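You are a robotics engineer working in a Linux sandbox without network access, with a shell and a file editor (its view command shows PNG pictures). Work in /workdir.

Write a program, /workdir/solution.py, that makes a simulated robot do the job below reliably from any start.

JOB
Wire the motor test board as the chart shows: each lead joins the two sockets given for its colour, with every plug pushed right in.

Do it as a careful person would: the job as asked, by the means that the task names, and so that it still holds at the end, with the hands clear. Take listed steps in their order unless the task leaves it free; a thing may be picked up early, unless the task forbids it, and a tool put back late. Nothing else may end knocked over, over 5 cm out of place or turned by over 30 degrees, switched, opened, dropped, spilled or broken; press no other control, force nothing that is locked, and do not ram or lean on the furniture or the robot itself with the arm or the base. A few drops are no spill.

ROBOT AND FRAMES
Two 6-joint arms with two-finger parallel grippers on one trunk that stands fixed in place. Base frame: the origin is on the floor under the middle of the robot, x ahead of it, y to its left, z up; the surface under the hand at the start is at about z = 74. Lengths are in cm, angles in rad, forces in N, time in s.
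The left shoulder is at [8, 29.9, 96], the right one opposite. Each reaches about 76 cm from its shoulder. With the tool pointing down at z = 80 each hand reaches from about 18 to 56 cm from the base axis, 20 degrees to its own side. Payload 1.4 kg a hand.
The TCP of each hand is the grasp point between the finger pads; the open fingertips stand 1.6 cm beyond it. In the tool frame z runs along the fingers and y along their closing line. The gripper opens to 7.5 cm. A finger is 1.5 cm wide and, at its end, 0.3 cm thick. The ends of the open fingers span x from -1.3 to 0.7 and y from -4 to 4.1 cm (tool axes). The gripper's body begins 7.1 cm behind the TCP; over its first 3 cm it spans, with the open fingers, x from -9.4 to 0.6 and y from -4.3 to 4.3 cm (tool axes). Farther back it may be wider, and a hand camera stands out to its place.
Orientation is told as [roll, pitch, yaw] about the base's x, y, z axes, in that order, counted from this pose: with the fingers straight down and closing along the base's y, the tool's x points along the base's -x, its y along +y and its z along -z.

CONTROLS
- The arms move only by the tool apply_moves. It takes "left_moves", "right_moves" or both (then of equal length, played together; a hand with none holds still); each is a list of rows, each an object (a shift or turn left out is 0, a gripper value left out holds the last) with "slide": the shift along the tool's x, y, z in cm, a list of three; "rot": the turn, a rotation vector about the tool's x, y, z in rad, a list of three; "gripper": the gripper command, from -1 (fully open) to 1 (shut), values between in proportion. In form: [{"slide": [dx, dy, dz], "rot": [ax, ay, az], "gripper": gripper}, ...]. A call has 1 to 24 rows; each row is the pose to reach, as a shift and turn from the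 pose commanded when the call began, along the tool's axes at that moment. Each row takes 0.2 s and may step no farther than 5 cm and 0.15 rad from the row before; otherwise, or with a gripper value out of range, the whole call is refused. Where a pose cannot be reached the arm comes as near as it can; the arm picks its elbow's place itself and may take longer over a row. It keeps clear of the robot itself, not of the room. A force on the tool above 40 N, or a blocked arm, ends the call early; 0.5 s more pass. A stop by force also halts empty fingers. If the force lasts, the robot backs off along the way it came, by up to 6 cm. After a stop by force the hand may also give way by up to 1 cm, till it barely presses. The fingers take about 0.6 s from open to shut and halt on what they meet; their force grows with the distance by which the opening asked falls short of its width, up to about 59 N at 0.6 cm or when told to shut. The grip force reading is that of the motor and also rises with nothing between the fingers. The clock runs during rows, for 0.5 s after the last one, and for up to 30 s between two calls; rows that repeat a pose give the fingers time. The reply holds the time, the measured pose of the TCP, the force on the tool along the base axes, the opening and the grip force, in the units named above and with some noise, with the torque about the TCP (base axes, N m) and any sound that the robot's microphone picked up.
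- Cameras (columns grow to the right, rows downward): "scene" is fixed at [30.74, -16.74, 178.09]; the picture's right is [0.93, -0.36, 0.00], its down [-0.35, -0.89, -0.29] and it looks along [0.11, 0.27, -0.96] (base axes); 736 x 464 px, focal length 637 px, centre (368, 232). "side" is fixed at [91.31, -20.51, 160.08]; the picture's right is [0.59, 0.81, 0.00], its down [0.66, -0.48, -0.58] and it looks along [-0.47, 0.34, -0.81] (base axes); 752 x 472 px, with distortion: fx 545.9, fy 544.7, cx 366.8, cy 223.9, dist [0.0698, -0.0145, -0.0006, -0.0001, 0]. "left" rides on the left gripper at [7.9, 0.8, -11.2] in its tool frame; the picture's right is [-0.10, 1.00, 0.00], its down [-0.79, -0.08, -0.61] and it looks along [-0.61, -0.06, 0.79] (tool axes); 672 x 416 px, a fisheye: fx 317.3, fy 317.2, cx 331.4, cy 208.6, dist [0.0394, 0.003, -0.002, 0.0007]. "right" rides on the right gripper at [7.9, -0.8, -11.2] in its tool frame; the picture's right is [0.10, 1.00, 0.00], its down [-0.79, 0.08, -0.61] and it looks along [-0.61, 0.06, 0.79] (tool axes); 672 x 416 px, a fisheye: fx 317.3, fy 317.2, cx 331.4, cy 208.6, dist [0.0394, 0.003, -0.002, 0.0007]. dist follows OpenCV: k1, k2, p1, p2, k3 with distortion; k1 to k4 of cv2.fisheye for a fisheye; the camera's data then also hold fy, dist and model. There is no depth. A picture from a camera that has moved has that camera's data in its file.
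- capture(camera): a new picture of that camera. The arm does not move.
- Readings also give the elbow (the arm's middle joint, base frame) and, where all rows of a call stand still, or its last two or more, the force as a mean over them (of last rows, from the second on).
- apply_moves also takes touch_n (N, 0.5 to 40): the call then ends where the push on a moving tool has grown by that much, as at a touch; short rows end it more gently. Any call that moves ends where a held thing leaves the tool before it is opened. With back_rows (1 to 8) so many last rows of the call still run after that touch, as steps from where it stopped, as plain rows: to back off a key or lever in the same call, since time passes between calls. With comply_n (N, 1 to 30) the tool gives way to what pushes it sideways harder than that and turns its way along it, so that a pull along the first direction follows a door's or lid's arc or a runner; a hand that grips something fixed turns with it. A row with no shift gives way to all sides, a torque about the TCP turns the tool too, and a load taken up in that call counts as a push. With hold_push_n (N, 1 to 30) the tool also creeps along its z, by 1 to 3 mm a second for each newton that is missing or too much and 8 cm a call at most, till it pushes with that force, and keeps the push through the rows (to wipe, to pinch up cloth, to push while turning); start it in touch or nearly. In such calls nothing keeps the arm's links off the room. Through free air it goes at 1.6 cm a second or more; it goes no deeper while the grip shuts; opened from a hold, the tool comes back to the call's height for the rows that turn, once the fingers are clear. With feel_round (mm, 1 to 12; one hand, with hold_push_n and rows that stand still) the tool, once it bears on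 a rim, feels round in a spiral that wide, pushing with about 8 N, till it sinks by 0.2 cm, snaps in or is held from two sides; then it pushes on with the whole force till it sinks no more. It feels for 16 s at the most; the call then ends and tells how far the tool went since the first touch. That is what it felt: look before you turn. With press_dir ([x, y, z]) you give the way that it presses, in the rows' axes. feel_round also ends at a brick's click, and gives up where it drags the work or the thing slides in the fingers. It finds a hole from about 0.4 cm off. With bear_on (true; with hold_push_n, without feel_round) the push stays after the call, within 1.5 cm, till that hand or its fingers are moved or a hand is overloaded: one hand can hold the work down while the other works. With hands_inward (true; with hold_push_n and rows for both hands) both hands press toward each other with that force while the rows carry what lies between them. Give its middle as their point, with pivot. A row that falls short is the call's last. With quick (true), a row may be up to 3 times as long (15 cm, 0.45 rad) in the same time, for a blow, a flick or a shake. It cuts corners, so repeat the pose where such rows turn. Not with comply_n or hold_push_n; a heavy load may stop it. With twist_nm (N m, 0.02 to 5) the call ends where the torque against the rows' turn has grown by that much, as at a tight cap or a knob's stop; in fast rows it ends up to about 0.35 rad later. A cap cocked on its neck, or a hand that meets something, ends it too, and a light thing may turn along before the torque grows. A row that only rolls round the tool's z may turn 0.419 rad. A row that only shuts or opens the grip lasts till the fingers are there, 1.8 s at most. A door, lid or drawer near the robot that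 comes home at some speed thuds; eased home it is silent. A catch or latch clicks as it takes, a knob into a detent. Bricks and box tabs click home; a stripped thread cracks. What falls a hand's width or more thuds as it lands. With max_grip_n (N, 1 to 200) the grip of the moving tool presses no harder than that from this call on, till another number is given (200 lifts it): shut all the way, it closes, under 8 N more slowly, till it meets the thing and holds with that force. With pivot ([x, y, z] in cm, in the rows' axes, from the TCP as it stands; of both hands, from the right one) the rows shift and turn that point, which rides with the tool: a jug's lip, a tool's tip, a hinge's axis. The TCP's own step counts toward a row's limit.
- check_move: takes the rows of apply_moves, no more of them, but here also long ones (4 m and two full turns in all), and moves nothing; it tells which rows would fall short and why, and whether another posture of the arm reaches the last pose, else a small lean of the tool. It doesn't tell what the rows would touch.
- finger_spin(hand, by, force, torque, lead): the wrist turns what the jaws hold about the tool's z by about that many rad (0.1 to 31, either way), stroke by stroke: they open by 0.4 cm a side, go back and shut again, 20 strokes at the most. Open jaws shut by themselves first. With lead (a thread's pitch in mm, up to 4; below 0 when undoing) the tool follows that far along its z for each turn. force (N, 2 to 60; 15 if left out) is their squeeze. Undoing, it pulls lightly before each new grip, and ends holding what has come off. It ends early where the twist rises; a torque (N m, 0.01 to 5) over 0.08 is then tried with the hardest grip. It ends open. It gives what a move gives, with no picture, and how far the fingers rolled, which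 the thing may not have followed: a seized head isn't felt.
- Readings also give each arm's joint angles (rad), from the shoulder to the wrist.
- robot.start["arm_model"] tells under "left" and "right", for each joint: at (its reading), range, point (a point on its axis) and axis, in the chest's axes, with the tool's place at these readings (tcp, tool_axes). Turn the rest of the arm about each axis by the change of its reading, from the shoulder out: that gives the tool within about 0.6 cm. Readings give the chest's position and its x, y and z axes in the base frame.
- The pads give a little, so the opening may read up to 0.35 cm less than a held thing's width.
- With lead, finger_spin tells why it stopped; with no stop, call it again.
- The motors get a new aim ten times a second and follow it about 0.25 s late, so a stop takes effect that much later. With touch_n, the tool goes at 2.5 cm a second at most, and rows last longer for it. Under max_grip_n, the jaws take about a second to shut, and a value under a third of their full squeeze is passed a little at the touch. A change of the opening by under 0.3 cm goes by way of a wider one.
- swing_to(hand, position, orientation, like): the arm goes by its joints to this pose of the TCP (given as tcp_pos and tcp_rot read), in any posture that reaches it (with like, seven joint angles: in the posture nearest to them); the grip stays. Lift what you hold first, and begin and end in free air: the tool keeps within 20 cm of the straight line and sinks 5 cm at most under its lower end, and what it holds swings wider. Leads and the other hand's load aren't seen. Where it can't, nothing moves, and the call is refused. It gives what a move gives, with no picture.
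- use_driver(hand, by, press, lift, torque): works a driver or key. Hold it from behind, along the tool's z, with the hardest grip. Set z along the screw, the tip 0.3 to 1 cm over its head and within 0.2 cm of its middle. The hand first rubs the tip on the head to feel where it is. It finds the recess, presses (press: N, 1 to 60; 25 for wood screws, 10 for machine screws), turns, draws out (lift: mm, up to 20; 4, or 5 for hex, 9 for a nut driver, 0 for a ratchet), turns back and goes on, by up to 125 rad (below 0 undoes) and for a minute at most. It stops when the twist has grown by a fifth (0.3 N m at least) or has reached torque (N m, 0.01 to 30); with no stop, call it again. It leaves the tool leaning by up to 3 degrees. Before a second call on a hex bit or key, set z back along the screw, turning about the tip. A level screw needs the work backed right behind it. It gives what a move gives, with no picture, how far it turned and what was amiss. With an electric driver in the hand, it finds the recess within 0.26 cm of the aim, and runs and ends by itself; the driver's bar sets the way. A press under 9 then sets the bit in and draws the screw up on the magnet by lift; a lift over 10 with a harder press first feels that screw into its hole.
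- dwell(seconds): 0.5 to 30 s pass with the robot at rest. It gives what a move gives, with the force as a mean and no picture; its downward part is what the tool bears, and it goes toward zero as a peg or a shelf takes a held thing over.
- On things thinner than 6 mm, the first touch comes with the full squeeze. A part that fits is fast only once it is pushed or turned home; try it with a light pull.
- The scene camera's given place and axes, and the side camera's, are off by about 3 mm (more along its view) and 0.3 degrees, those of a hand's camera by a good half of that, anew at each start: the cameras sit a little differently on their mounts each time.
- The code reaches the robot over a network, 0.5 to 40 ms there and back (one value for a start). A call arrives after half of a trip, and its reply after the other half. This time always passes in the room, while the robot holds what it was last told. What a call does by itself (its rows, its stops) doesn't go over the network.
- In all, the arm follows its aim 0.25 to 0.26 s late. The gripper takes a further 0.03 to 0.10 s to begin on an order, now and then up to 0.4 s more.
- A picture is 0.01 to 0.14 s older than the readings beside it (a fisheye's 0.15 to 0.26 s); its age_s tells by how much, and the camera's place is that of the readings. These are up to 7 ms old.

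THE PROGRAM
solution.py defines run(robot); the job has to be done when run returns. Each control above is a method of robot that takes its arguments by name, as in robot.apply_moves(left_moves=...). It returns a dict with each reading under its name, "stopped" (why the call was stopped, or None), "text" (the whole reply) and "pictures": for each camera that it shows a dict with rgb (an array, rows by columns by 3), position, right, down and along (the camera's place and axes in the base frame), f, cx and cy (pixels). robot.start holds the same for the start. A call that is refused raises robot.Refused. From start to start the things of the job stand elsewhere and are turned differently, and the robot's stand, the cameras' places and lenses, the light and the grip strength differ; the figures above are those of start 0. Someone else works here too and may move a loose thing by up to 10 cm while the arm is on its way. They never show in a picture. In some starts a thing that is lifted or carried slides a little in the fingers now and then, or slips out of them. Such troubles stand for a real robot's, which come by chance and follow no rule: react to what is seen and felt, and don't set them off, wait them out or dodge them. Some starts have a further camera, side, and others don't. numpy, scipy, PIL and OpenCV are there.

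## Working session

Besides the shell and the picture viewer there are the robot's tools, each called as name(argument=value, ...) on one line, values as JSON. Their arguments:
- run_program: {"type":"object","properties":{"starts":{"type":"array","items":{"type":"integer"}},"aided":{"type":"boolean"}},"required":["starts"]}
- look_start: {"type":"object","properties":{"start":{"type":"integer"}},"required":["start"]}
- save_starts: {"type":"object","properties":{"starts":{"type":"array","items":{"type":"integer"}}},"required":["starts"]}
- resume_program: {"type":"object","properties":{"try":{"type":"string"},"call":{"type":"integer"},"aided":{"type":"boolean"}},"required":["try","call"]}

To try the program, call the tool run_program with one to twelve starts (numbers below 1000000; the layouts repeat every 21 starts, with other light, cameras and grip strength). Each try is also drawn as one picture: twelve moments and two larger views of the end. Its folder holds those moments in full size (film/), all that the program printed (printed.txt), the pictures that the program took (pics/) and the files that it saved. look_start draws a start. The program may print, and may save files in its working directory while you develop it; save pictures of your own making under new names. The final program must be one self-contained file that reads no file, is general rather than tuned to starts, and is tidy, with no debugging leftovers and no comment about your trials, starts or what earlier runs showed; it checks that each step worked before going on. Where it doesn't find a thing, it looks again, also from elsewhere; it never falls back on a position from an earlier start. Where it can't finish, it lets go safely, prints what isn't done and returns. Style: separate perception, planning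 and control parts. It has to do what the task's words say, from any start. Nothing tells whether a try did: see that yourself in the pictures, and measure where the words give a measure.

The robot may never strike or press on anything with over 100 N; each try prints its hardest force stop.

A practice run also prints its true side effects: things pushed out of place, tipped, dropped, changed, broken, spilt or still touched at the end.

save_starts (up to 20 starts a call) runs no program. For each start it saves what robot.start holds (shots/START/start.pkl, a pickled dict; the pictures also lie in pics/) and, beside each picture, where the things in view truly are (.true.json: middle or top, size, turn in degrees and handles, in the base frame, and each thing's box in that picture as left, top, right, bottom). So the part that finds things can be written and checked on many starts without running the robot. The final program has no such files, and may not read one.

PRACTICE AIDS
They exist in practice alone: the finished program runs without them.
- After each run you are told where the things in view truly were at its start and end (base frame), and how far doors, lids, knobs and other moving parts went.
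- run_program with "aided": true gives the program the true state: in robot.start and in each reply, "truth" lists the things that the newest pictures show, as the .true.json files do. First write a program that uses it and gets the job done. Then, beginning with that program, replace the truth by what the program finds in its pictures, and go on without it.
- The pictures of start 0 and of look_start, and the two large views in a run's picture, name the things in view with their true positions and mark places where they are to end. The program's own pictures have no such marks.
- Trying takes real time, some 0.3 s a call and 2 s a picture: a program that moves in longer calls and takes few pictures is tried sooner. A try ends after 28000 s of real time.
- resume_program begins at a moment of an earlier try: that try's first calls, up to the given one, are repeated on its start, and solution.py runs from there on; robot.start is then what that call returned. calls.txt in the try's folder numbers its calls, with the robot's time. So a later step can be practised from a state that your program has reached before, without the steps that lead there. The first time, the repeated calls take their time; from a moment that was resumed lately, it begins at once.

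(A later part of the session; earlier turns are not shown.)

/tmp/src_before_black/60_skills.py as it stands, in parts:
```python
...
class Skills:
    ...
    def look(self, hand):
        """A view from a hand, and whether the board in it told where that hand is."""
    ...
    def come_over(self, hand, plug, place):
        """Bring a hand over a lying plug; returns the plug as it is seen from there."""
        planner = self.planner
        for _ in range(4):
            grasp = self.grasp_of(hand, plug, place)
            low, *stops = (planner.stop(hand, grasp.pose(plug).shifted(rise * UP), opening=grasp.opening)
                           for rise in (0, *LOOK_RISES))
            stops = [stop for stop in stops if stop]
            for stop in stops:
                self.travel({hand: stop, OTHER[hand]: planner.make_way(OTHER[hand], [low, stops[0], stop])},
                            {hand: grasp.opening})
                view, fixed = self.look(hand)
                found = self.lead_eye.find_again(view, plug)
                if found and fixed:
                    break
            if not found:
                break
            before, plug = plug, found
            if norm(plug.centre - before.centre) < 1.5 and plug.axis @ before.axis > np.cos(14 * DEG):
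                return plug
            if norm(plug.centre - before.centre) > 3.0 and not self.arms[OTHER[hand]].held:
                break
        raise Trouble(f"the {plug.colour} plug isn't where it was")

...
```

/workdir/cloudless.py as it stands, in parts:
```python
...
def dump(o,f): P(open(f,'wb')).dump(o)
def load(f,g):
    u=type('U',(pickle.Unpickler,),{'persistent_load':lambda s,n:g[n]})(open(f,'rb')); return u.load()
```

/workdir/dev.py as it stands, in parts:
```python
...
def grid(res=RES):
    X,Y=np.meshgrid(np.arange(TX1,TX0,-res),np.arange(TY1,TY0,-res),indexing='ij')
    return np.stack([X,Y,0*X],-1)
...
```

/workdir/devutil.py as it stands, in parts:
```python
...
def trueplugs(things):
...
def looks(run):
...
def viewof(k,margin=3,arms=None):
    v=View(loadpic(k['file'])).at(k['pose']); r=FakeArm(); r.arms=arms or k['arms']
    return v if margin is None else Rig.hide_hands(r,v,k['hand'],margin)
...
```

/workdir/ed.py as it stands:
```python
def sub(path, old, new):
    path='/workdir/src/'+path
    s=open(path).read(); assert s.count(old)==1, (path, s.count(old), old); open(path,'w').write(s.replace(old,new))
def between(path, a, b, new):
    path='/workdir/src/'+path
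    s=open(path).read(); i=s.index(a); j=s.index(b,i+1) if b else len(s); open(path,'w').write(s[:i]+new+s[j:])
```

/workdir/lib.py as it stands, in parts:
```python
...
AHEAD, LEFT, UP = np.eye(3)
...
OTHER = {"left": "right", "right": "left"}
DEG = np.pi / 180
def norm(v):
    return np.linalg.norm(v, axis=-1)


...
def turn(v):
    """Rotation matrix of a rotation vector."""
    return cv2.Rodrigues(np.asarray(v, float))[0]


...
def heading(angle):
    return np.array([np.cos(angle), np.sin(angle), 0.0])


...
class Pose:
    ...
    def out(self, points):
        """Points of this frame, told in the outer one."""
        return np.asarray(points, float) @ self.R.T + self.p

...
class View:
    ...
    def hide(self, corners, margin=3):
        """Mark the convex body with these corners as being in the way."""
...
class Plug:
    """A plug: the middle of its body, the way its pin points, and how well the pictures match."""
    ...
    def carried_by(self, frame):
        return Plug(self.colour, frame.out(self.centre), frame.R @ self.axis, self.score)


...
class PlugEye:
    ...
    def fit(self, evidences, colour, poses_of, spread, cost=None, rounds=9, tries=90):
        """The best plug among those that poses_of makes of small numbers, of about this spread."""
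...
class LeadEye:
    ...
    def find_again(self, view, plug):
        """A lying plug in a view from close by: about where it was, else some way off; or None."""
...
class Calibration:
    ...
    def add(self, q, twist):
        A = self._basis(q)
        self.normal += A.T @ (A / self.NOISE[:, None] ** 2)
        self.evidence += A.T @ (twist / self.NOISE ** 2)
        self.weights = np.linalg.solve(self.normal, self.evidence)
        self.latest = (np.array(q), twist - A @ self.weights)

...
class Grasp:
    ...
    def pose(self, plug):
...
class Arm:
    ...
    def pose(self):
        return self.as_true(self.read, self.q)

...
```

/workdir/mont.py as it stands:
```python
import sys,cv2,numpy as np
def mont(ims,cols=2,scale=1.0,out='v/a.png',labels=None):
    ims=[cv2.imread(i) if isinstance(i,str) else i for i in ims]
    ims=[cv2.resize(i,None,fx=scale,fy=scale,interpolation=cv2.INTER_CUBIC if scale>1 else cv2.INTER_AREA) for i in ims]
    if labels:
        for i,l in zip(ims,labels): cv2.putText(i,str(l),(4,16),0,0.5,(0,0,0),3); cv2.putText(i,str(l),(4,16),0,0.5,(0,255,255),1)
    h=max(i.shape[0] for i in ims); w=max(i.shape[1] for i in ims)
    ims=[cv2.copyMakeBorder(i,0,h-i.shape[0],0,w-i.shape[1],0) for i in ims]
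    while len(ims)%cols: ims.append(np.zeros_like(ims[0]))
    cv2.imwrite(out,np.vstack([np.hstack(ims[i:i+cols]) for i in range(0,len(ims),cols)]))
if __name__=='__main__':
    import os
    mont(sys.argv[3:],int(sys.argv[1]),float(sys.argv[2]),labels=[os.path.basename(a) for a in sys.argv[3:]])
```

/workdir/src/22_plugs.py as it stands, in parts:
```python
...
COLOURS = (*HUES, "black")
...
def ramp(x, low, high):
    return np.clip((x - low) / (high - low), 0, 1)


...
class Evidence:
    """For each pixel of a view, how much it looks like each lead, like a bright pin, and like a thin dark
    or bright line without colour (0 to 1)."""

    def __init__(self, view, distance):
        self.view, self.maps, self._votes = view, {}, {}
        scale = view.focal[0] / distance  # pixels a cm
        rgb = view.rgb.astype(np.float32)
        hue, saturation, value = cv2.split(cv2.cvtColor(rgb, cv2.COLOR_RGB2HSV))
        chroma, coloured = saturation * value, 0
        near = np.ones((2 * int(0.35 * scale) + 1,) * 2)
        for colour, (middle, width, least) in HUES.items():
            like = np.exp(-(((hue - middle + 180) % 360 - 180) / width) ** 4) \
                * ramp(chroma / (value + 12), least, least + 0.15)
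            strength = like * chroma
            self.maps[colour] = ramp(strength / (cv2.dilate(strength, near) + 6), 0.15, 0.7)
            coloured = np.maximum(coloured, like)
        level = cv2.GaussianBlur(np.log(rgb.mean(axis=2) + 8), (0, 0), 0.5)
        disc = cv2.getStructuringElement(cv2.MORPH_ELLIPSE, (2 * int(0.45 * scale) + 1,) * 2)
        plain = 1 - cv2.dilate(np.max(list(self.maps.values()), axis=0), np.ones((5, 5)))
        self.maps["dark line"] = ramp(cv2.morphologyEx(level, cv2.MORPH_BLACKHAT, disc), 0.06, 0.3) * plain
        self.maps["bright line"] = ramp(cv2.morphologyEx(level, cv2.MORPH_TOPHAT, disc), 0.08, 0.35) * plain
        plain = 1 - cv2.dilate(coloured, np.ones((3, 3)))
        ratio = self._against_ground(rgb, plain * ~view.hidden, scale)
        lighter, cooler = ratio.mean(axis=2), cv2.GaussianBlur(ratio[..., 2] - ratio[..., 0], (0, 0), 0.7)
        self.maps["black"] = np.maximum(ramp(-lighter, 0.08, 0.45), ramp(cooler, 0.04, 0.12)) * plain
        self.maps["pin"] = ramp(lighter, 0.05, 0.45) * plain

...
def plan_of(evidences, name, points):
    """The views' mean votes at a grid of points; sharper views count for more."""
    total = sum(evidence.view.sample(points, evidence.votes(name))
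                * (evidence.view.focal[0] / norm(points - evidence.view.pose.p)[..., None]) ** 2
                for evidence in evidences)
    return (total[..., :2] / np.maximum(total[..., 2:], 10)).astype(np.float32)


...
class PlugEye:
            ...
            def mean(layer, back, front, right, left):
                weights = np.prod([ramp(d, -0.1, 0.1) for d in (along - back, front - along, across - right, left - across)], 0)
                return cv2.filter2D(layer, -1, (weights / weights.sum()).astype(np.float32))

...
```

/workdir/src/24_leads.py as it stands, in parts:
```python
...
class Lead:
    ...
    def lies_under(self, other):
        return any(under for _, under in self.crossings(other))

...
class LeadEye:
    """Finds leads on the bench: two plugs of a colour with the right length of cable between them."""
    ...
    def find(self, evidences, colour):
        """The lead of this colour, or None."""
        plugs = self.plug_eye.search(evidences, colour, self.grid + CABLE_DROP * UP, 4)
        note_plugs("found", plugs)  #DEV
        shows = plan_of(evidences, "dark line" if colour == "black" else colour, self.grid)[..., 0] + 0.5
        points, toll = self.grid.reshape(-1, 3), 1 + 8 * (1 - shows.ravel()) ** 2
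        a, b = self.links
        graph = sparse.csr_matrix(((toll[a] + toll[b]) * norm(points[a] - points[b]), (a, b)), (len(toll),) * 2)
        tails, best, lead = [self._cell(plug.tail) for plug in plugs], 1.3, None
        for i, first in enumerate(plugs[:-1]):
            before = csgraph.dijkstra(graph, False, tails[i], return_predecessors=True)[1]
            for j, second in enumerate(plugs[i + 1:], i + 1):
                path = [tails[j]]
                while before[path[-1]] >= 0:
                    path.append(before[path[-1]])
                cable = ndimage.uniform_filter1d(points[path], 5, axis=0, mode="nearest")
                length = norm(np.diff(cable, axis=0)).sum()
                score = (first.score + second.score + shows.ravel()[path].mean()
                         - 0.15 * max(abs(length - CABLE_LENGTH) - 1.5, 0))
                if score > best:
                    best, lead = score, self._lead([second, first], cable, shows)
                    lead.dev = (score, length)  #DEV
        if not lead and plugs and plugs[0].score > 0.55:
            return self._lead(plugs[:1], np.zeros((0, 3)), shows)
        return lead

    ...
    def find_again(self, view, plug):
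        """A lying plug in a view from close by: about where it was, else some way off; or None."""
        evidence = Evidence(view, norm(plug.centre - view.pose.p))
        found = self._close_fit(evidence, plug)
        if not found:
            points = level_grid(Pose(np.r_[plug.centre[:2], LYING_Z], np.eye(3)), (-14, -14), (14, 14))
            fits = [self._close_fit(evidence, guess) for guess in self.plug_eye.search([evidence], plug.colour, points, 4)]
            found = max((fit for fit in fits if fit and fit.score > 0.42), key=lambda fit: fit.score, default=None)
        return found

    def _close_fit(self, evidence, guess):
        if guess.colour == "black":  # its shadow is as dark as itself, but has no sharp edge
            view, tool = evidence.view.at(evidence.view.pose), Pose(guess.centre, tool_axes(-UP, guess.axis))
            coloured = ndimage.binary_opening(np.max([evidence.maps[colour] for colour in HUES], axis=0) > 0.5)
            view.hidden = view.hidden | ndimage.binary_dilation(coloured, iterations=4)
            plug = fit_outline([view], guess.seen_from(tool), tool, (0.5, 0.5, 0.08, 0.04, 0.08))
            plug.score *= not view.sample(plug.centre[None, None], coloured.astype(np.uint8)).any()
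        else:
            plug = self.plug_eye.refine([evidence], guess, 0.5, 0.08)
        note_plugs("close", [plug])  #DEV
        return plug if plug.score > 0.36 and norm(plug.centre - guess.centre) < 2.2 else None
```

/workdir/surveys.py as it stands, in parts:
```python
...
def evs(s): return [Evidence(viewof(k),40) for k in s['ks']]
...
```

View /workdir/v/a.png

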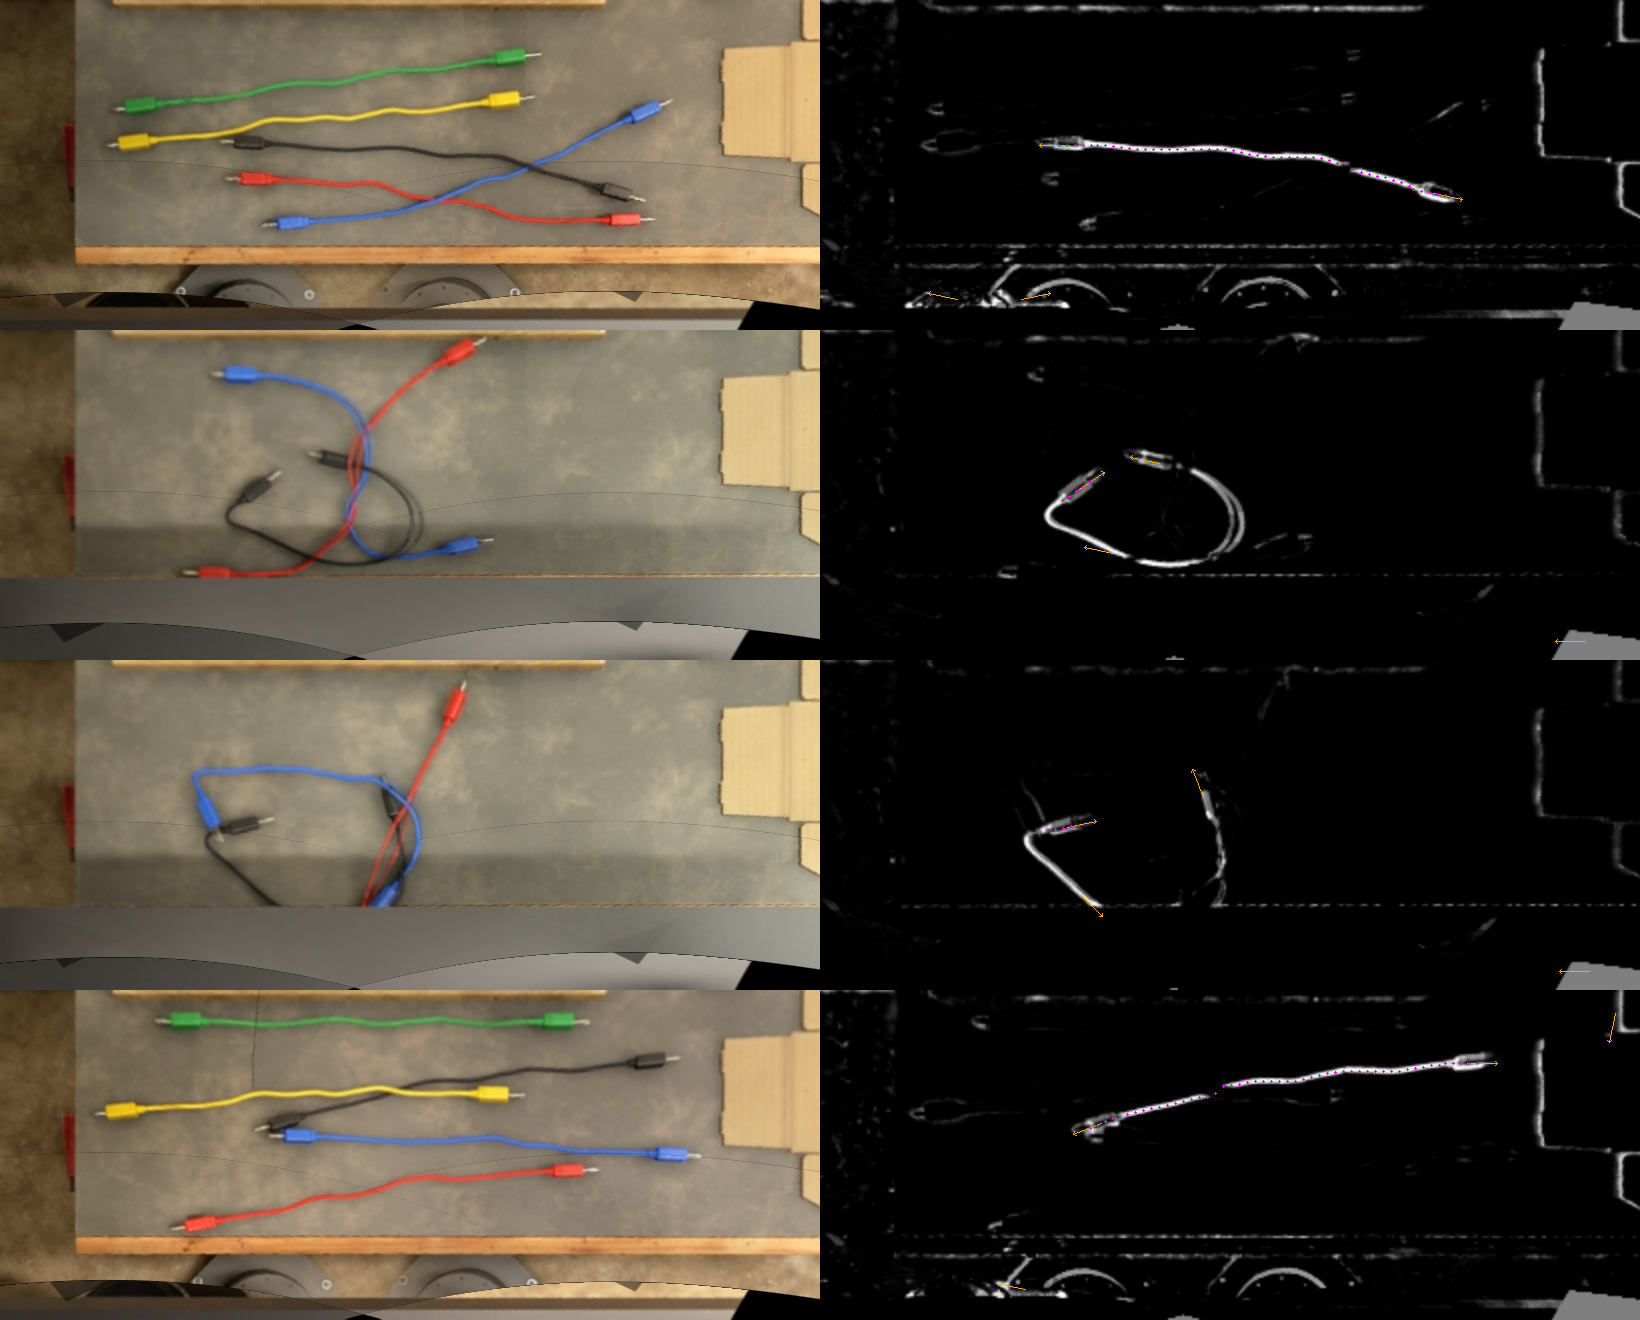

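```bash
cd /workdir; cat > /tmp/e3.py <<'EOF'
import sys; sys.path.insert(0,'/workdir')
from ed import *
sub('22_plugs.py','''        plain = 1 - cv2.dilate(coloured, np.ones((3, 3)))
''','''        self.maps["bare"] = plain * (1 - self.maps["dark line"])
        plain = 1 - cv2.dilate(coloured, np.ones((3, 3)))
''')
sub('22_plugs.py','''    """For each pixel of a view, how much it looks like each lead, like a bright pin, and like a thin dark
    or bright line without colour (0 to 1)."""
''','''    """For each pixel of a view, how much it looks like each lead, like a bright pin, like a thin dark or
    bright line without colour, and like bare ground (0 to 1)."""
''')
sub('24_leads.py','''        points, toll = self.grid.reshape(-1, 3), 1 + 8 * (1 - shows.ravel()) ** 2
''','''        bare = ramp(plan_of(evidences, "bare", self.grid)[..., 0].ravel() + 0.5, 0.7, 0.95)
        points, toll = self.grid.reshape(-1, 3), 1 + 8 * (1 - shows.ravel()) ** 2 + 30 * bare
''')
sub('24_leads.py','''shows.ravel()[path].mean()
''','''(shows.ravel() - 3 * bare)[path].mean()
''')
EOF
python3 /tmp/e3.py; python3 build.py lib; cat > /tmp/c3.py <<'EOF'
import sys; sys.path.insert(0,'/workdir')
from surveys import *
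part=int(sys.argv[1]); out=[]
for i,s in list(enumerate(S))[part::2]:
    eye=LeadEye(s['ks'][-1]['board']); ev=evs(s); leads={}
    for col in COLOURS:
        T=[(p,a) for c,p,a in s['tp'] if c==col]
        if len(T)!=2: continue
        got=[]; lib.note_plugs=lambda k,p: got.extend(p); t0=time.process_time()
        lead=eye.find(ev,col); dt=time.process_time()-t0
        ok=bool(lead) and len(lead.plugs)==2 and all(min(norm(q.centre-p) for p,a in T)<1.3 for q in lead.plugs)
        err=[min((norm((q.centre-p)[:2]),np.degrees(np.arccos(np.clip(q.axis@a,-1,1))) if a is not None else 0) for p,a in T) for q in lead.plugs] if ok else None
        out.append((i,s['run'],s['n'],col,ok,lead and getattr(lead,'dev',None),[round(q.score,2) for q in got],err,dt))
        if lead: leads[col]=lead
    out.append((i,s['run'],s['n'],'X',[(a,b) for a in leads for b in leads if a!=b and leads[a].lies_under(leads[b])]))
pickle.dump(out,open(f'/tmp/c3_{part}.pkl','wb'))
EOF
cat > /tmp/c4.py <<'EOF'
import pickle,numpy as np
A=sorted(pickle.load(open('/tmp/c3_0.pkl','rb'))+pickle.load(open('/tmp/c3_1.pkl','rb')),key=lambda r:r[0]); q=(0,5,50,95,100)
for col in ('red','yellow','green','blue','black'):
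    R=[r for r in A if r[3]==col]; G=[r for r in R if r[4]]; E=np.vstack([r[7] for r in G])
    print(col,len(R),len(G),'score',np.percentile([r[5][0] for r in G],q).round(2),'len',np.percentile([r[5][1] for r in G],q).round(1),'err',np.percentile(E,(50,95,100),axis=0).T.round(1).tolist(),'dt',np.mean([r[8] for r in R]).round(2))
    for r in R:
        if not r[4]: print('   ',r[0],r[1],r[2],r[5] and np.round(r[5],2),r[6])
seen=set()
for r in A:
    if r[3]=='X' and r[1] not in seen: seen.add(r[1]); print(r[0],r[1],int(r[1].split('t')[-1])%21,r[4])
EOF
time ( (python3 /tmp/c3.py 0 & python3 /tmp/c3.py 1; wait); python3 /tmp/c4.py )
```

```text
2223 lines
red 115 93 score [2.36 2.52 2.68 2.72 2.74] len [32.  32.3 32.6 32.8 33. ] err [[0.4, 0.8, 0.9], [0.8, 2.2, 4.4]] dt 0.68
    40 022_start55 202 None [0.84, 0.46]
    41 022_start55 208 None [0.83]
    42 022_start55 234 None [0.84, 0.48]
    43 022_start55 240 None [0.83, 0.29]
    44 022_start55 276 None [0.85, 0.47]
    45 022_start55 282 None [0.84, 0.26]
    46 022_start55 312 None [0.57, 0.48]
    47 022_start55 318 None [0.57]
    48 022_start55 394 None [0.6, 0.48]
    49 022_start55 400 None [0.58, 0.31]
    50 022_start55 428 None [0.65, 0.46]
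    51 022_start55 434 None [0.66]
    52 022_start55 463 None [0.62, 0.47]
    53 022_start55 469 None [0.61]
    54 022_start55 497 None [0.54, 0.47]
    55 022_start55 503 None [0.58]
    56 022_start55 531 None [0.55, 0.46]
    57 022_start55 537 None [0.59]
    58 022_start55 564 None [0.56, 0.46]
    59 022_start55 570 None [0.58, 0.3]
    60 022_start55 652 None [0.52, 0.47]
    61 022_start55 658 None [0.58]
yellow 40 40 score [2.55 2.57 2.68 2.7  2.71] len [32.3 32.4 32.6 32.8 32.9] err [[0.4, 0.7, 0.8], [0.9, 2.2, 2.5]] dt 0.66
green 28 28 score [2.63 2.63 2.65 2.68 2.72] len [32.3 32.3 32.5 32.7 32.7] err [[0.5, 0.7, 0.8], [0.9, 2.4, 2.7]] dt 0.64
blue 115 112 score [1.78 1.91 2.49 2.67 2.7 ] len [27.8 28.2 32.4 32.6 32.8] err [[0.5, 0.8, 1.2], [0.8, 2.2, 4.7]] dt 0.66
    41 022_start55 208 [ 2.06 31.22] [0.83, 0.41]
    79 024_start75 228 None [0.81]
    80 024_start75 234 None [0.78]
black 73 68 score [1.38 1.81 2.22 2.36 2.39] len [31.1 31.9 32.5 33.1 33.3] err [[0.5, 0.8, 1.2], [2.4, 7.3, 9.1]] dt 1.0
    40 022_start55 202 None [0.58, 0.32, 0.3, 0.3]
    41 022_start55 208 None [0.54, 0.31, 0.29, 0.29]
    42 022_start55 234 None [0.58, 0.33, 0.3, 0.28]
    43 022_start55 240 None [0.52, 0.3, 0.3, 0.28]
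    44 022_start55 276 None [0.62, 0.4, 0.3, 0.29]
0 019_start0 0 []
17 020_start0 0 []
19 022_start43 1 []
24 022_start45 3 [('blue', 'black')]
29 022_start51 9 [('black', 'yellow')]
35 022_start55 13 [('red', 'black'), ('blue', 'red'), ('black', 'blue')]
62 024_start71 8 [('yellow', 'black'), ('green', 'yellow')]
69 024_start74 11 [('red', 'yellow'), ('black', 'red')]
75 024_start75 12 [('blue', 'red')]
87 024_start76 13 [('red', 'black'), ('blue', 'red'), ('black', 'blue')]
93 025_start40 19 []
94 025_start43 1 []
95 025_start71 8 [('yellow', 'black'), ('green', 'yellow')]
96 025_start74 11 [('red', 'yellow'), ('black', 'red')]
97 026_start73 10 []
102 026_start78 15 [('yellow', 'green')]
107 026_start79 16 [('blue', 'red')]
112 026_start83 20 []
118 027_start86 2 [('red', 'black')]
123 027_start88 4 []
128 027_start89 5 [('red', 'blue')]
133 027_start90 6 [('red', 'blue'), ('blue', 'black')]
real	2m54.432s
user	5m42.441s
sys	0m0.911s
```

```bash
cd /workdir; cat > /tmp/c5.py <<'EOF'
import sys; sys.path.insert(0,'/workdir')
from devutil import *
import lib; lib.note_plugs=lambda *a:None
part=int(sys.argv[1]); rng=np.random.default_rng(part)
for d in sorted(glob.glob('/workdir/runs/02[2-9]*'))[part::2]:
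    run=os.path.basename(d)
    if not os.path.exists(d+'/log.pkl'): continue
    L,K=looks(run); done=0
    for l in open(d+'/notes.txt'):
        if '] close black' in l and done<3:
            n=int(l[1:].split()[0]); k=K.get(n)
            if not k: continue
            v=viewof(k); T=[(p,a) for c,p,a in trueplugs(k['truth']) if c=='black' and a is not None and p[2]<75.2]
            if not T: continue
            p,a=min(T,key=lambda t:norm(t[0]-k['arms'][k['hand']].pose.p))
            if norm(p-k['arms'][k['hand']].pose.p)>9: continue
            eye=LeadEye(k['board']); out=[]; done+=1
            for off,ang in ((0.5,3),(1.0,9),(1.0,-9),(7,30)):
                g=Plug('black',p+off*heading(rng.uniform(0,6.28)),turn(ang*DEG*UP)@a); t0=time.process_time()
                f=eye.find_again(v,g)
                out.append(f and f"s{f.score:.2f} e{norm((f.centre-p)[:2]):.1f} a{np.degrees(np.arccos(min(f.axis@a,1))):.0f}")
            print(run,n,out,round(time.process_time()-t0,1),flush=True)
EOF
(python3 /tmp/c5.py 0 >/tmp/o0 & python3 /tmp/c5.py 1 >/tmp/o1; wait); sort /tmp/o0 /tmp/o1
```

```text
022_start43 222 ['s0.56 e0.4 a0', 's0.56 e0.4 a1', 's0.52 e0.4 a2', 's0.56 e0.4 a0'] 1.2
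022_start43 229 ['s0.47 e0.5 a2', 's0.46 e0.5 a1', 's0.47 e0.5 a1', 's0.47 e0.5 a1'] 1.1
022_start45 233 ['s0.48 e0.5 a0', 's0.47 e0.5 a1', 's0.47 e0.5 a1', 's0.48 e0.5 a0'] 1.2
022_start45 241 ['s0.46 e0.5 a0', 's0.45 e0.5 a0', 's0.46 e0.6 a1', 's0.46 e0.5 a0'] 1.1
022_start51 345 ['s0.51 e0.8 a1', 's0.48 e0.8 a1', 's0.47 e0.8 a1', 's0.49 e0.8 a2'] 1.2
022_start51 351 ['s0.48 e0.8 a1', 's0.47 e0.9 a0', 's0.47 e0.9 a1', 's0.48 e0.8 a1'] 1.2
022_start55 150 ['s0.49 e0.7 a2', 's0.48 e0.7 a2', 's0.48 e0.7 a2', 's0.49 e0.7 a2'] 1.2
022_start55 333 ['s0.50 e0.6 a1', 's0.49 e0.6 a2', 's0.49 e0.6 a1', 's0.50 e0.6 a1'] 1.2
024_start71 15 ['s0.55 e0.6 a2', 's0.53 e0.6 a2', 's0.55 e0.6 a3', 's0.55 e0.6 a2'] 1.2
024_start71 22 ['s0.42 e0.6 a2', 's0.52 e13.3 a103', 's0.38 e0.5 a5', 's0.50 e13.3 a102'] 1.2
024_start74 220 ['s0.46 e0.2 a1', 's0.45 e0.2 a1', 's0.47 e0.2 a1', 's0.46 e0.2 a2'] 1.2
024_start74 227 ['s0.47 e0.3 a2', 's0.46 e0.3 a2', 's0.47 e0.3 a1', 's0.47 e0.3 a2'] 1.2
024_start75 146 ['s0.48 e0.7 a1', 's0.49 e0.7 a1', 's0.48 e0.7 a1', 's0.49 e0.7 a1'] 1.2
024_start75 152 ['s0.42 e0.7 a0', 's0.40 e0.7 a2', 's0.41 e0.6 a1', 's0.42 e0.6 a1'] 1.1
024_start76 149 ['s0.47 e0.4 a2', 's0.47 e0.5 a1', 's0.47 e0.5 a1', 's0.47 e0.5 a1'] 1.2
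024_start76 302 ['s0.50 e0.3 a1', 's0.49 e0.3 a1', 's0.49 e0.3 a0', 's0.50 e0.3 a1'] 1.2
024_start76 309 ['s0.47 e0.4 a2', 's0.46 e0.3 a3', 's0.46 e0.3 a1', 's0.48 e0.3 a3'] 1.2
025_start71 15 ['s0.51 e0.5 a2', 's0.50 e0.5 a2', 's0.52 e0.6 a2', 's0.52 e0.5 a2'] 1.2
025_start71 22 ['s0.45 e0.7 a1', 's0.44 e0.6 a1', 's0.43 e0.6 a2', 's0.45 e0.6 a0'] 1.2
026_start73 17 ['s0.50 e0.2 a0', 's0.49 e0.2 a1', 's0.49 e0.2 a0', 's0.50 e0.2 a0'] 1.2
026_start73 23 ['s0.49 e0.4 a0', 's0.48 e0.4 a2', 's0.47 e0.4 a1', 's0.49 e0.4 a0'] 1.1
026_start78 157 ['s0.54 e0.6 a2', 's0.52 e0.6 a1', 's0.53 e0.6 a2', 's0.54 e0.6 a2'] 1.2
026_start78 163 ['s0.46 e0.4 a0', 's0.46 e0.7 a2', 's0.47 e0.7 a1', 's0.47 e0.4 a0'] 1.3
026_start79 160 ['s0.53 e0.6 a1', 's0.52 e0.6 a1', 's0.54 e0.6 a1', 's0.54 e0.6 a1'] 1.2
026_start79 166 ['s0.50 e0.3 a3', 's0.49 e0.4 a3', 's0.48 e0.3 a3', 's0.50 e0.3 a3'] 1.2
026_start83 161 ['s0.52 e0.4 a1', 's0.50 e0.3 a3', 's0.52 e0.4 a1', 's0.52 e0.4 a1'] 1.2
026_start83 168 ['s0.46 e0.3 a3', 's0.46 e0.3 a3', 's0.46 e0.2 a3', 's0.46 e0.2 a3'] 1.1
027_start86 160 ['s0.50 e0.3 a1', 's0.49 e0.3 a2', 's0.48 e0.3 a1', 's0.50 e0.3 a1'] 1.2
027_start86 167 ['s0.48 e0.4 a2', 's0.48 e0.4 a1', 's0.48 e0.3 a1', 's0.48 e0.4 a1'] 1.2
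027_start88 185 ['s0.40 e0.2 a1', 's0.40 e0.3 a1', 's0.45 e0.5 a1', 's0.46 e0.5 a1'] 1.2
027_start88 192 ['s0.49 e0.4 a3', 's0.50 e0.4 a3', 's0.47 e0.4 a1', 's0.49 e0.4 a3'] 1.2
027_start89 166 ['s0.44 e0.4 a1', 's0.45 e0.3 a0', 's0.45 e0.3 a0', 's0.45 e0.4 a1'] 1.2
027_start89 173 ['s0.51 e0.3 a3', 's0.49 e0.4 a3', 's0.48 e0.4 a2', 's0.50 e0.3 a3'] 1.2
```

```bash
cd /workdir; cat > /tmp/e4.py <<'EOF'
import sys; sys.path.insert(0,'/workdir')
from ed import *
sub('24_leads.py','''            found = max((fit for fit in fits if fit and fit.score > 0.42), key=lambda fit: fit.score, default=None)
''','''            fits = [fit for fit in fits if fit and (fit.score > 0.42 or norm(fit.centre - plug.centre) < 2.2)]
            found = max(fits, key=lambda fit: fit.score - 0.01 * norm(fit.centre - plug.centre), default=None)
''')
sub('24_leads.py','(0.5, 0.5, 0.08, 0.04, 0.08)','(0.5, 0.5, 0.08, 0.04, 0.11)')
sub('60_skills.py','''                view, fixed = self.look(hand)
                found =''','''                view, fixed = self.look(hand)
                other = self.arms[OTHER[hand]]
                for corners in other.held.carried_by(other.pose).corners() if other.held else ():
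                    view.hide(corners, 6)
                found =''')
EOF
python3 /tmp/e4.py; python3 build.py; cat pr.py
```

```text
2227 lines
"press summary: per insertion"
import sys,glob,re
for d in sorted(glob.glob('/workdir/runs/'+sys.argv[1]+'*')):
    cur=[]; out=[]; dips=0; prev=''
    for l in open(d+'/notes.txt'):
        if ' inhand ' in l: inh=l; cur=[]; dips=0
        if ' push ' in l:
            cur.append(l)
            if ' tip ' in prev[:30]: dips+=1; tip=prev if dips==1 else tip
        if 'SEAT' in l:
            F=[float(re.search(r'F=\[([^\]]*)\]',c).group(1).split()[2]) for c in cur]; t=re.search(r'truth=\(\[([^\]]*)\]',l); tt=re.search(r'truth=\(\[([^\]]*)\], (\d+)',tip)
            e=[round(float(a)-float(b),1) for a,b in zip(tt.group(1).split(','),t.group(1).split(','))][:2] if t and tt else ''
            z=t and t.group(1).split(',')[2].strip()
            out.append(l.split('SEAT')[1].split()[0]+f":F{max(F,default=0):.0f}"+(f" dips{dips}{e}" if dips>1 else '')+(f" Z{z}" if z and z!='79.1' else '')+(f" tilt{tt[2]}" if tt and int(tt[2])>2 else '')+(f" s{re.search(r's=(\S+)',inh)[1]}" if float(re.search(r's=(\S+)',inh)[1])<.38 else ''))
        if '   ! ' in l or 'TROUBLE' in l or ('next' in l and 'place=None' not in l): out.append('\n      '+l.strip()[:200]+'\n')
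        prev=l
    print(d.split('/')[-1],'  '.join(out))
```

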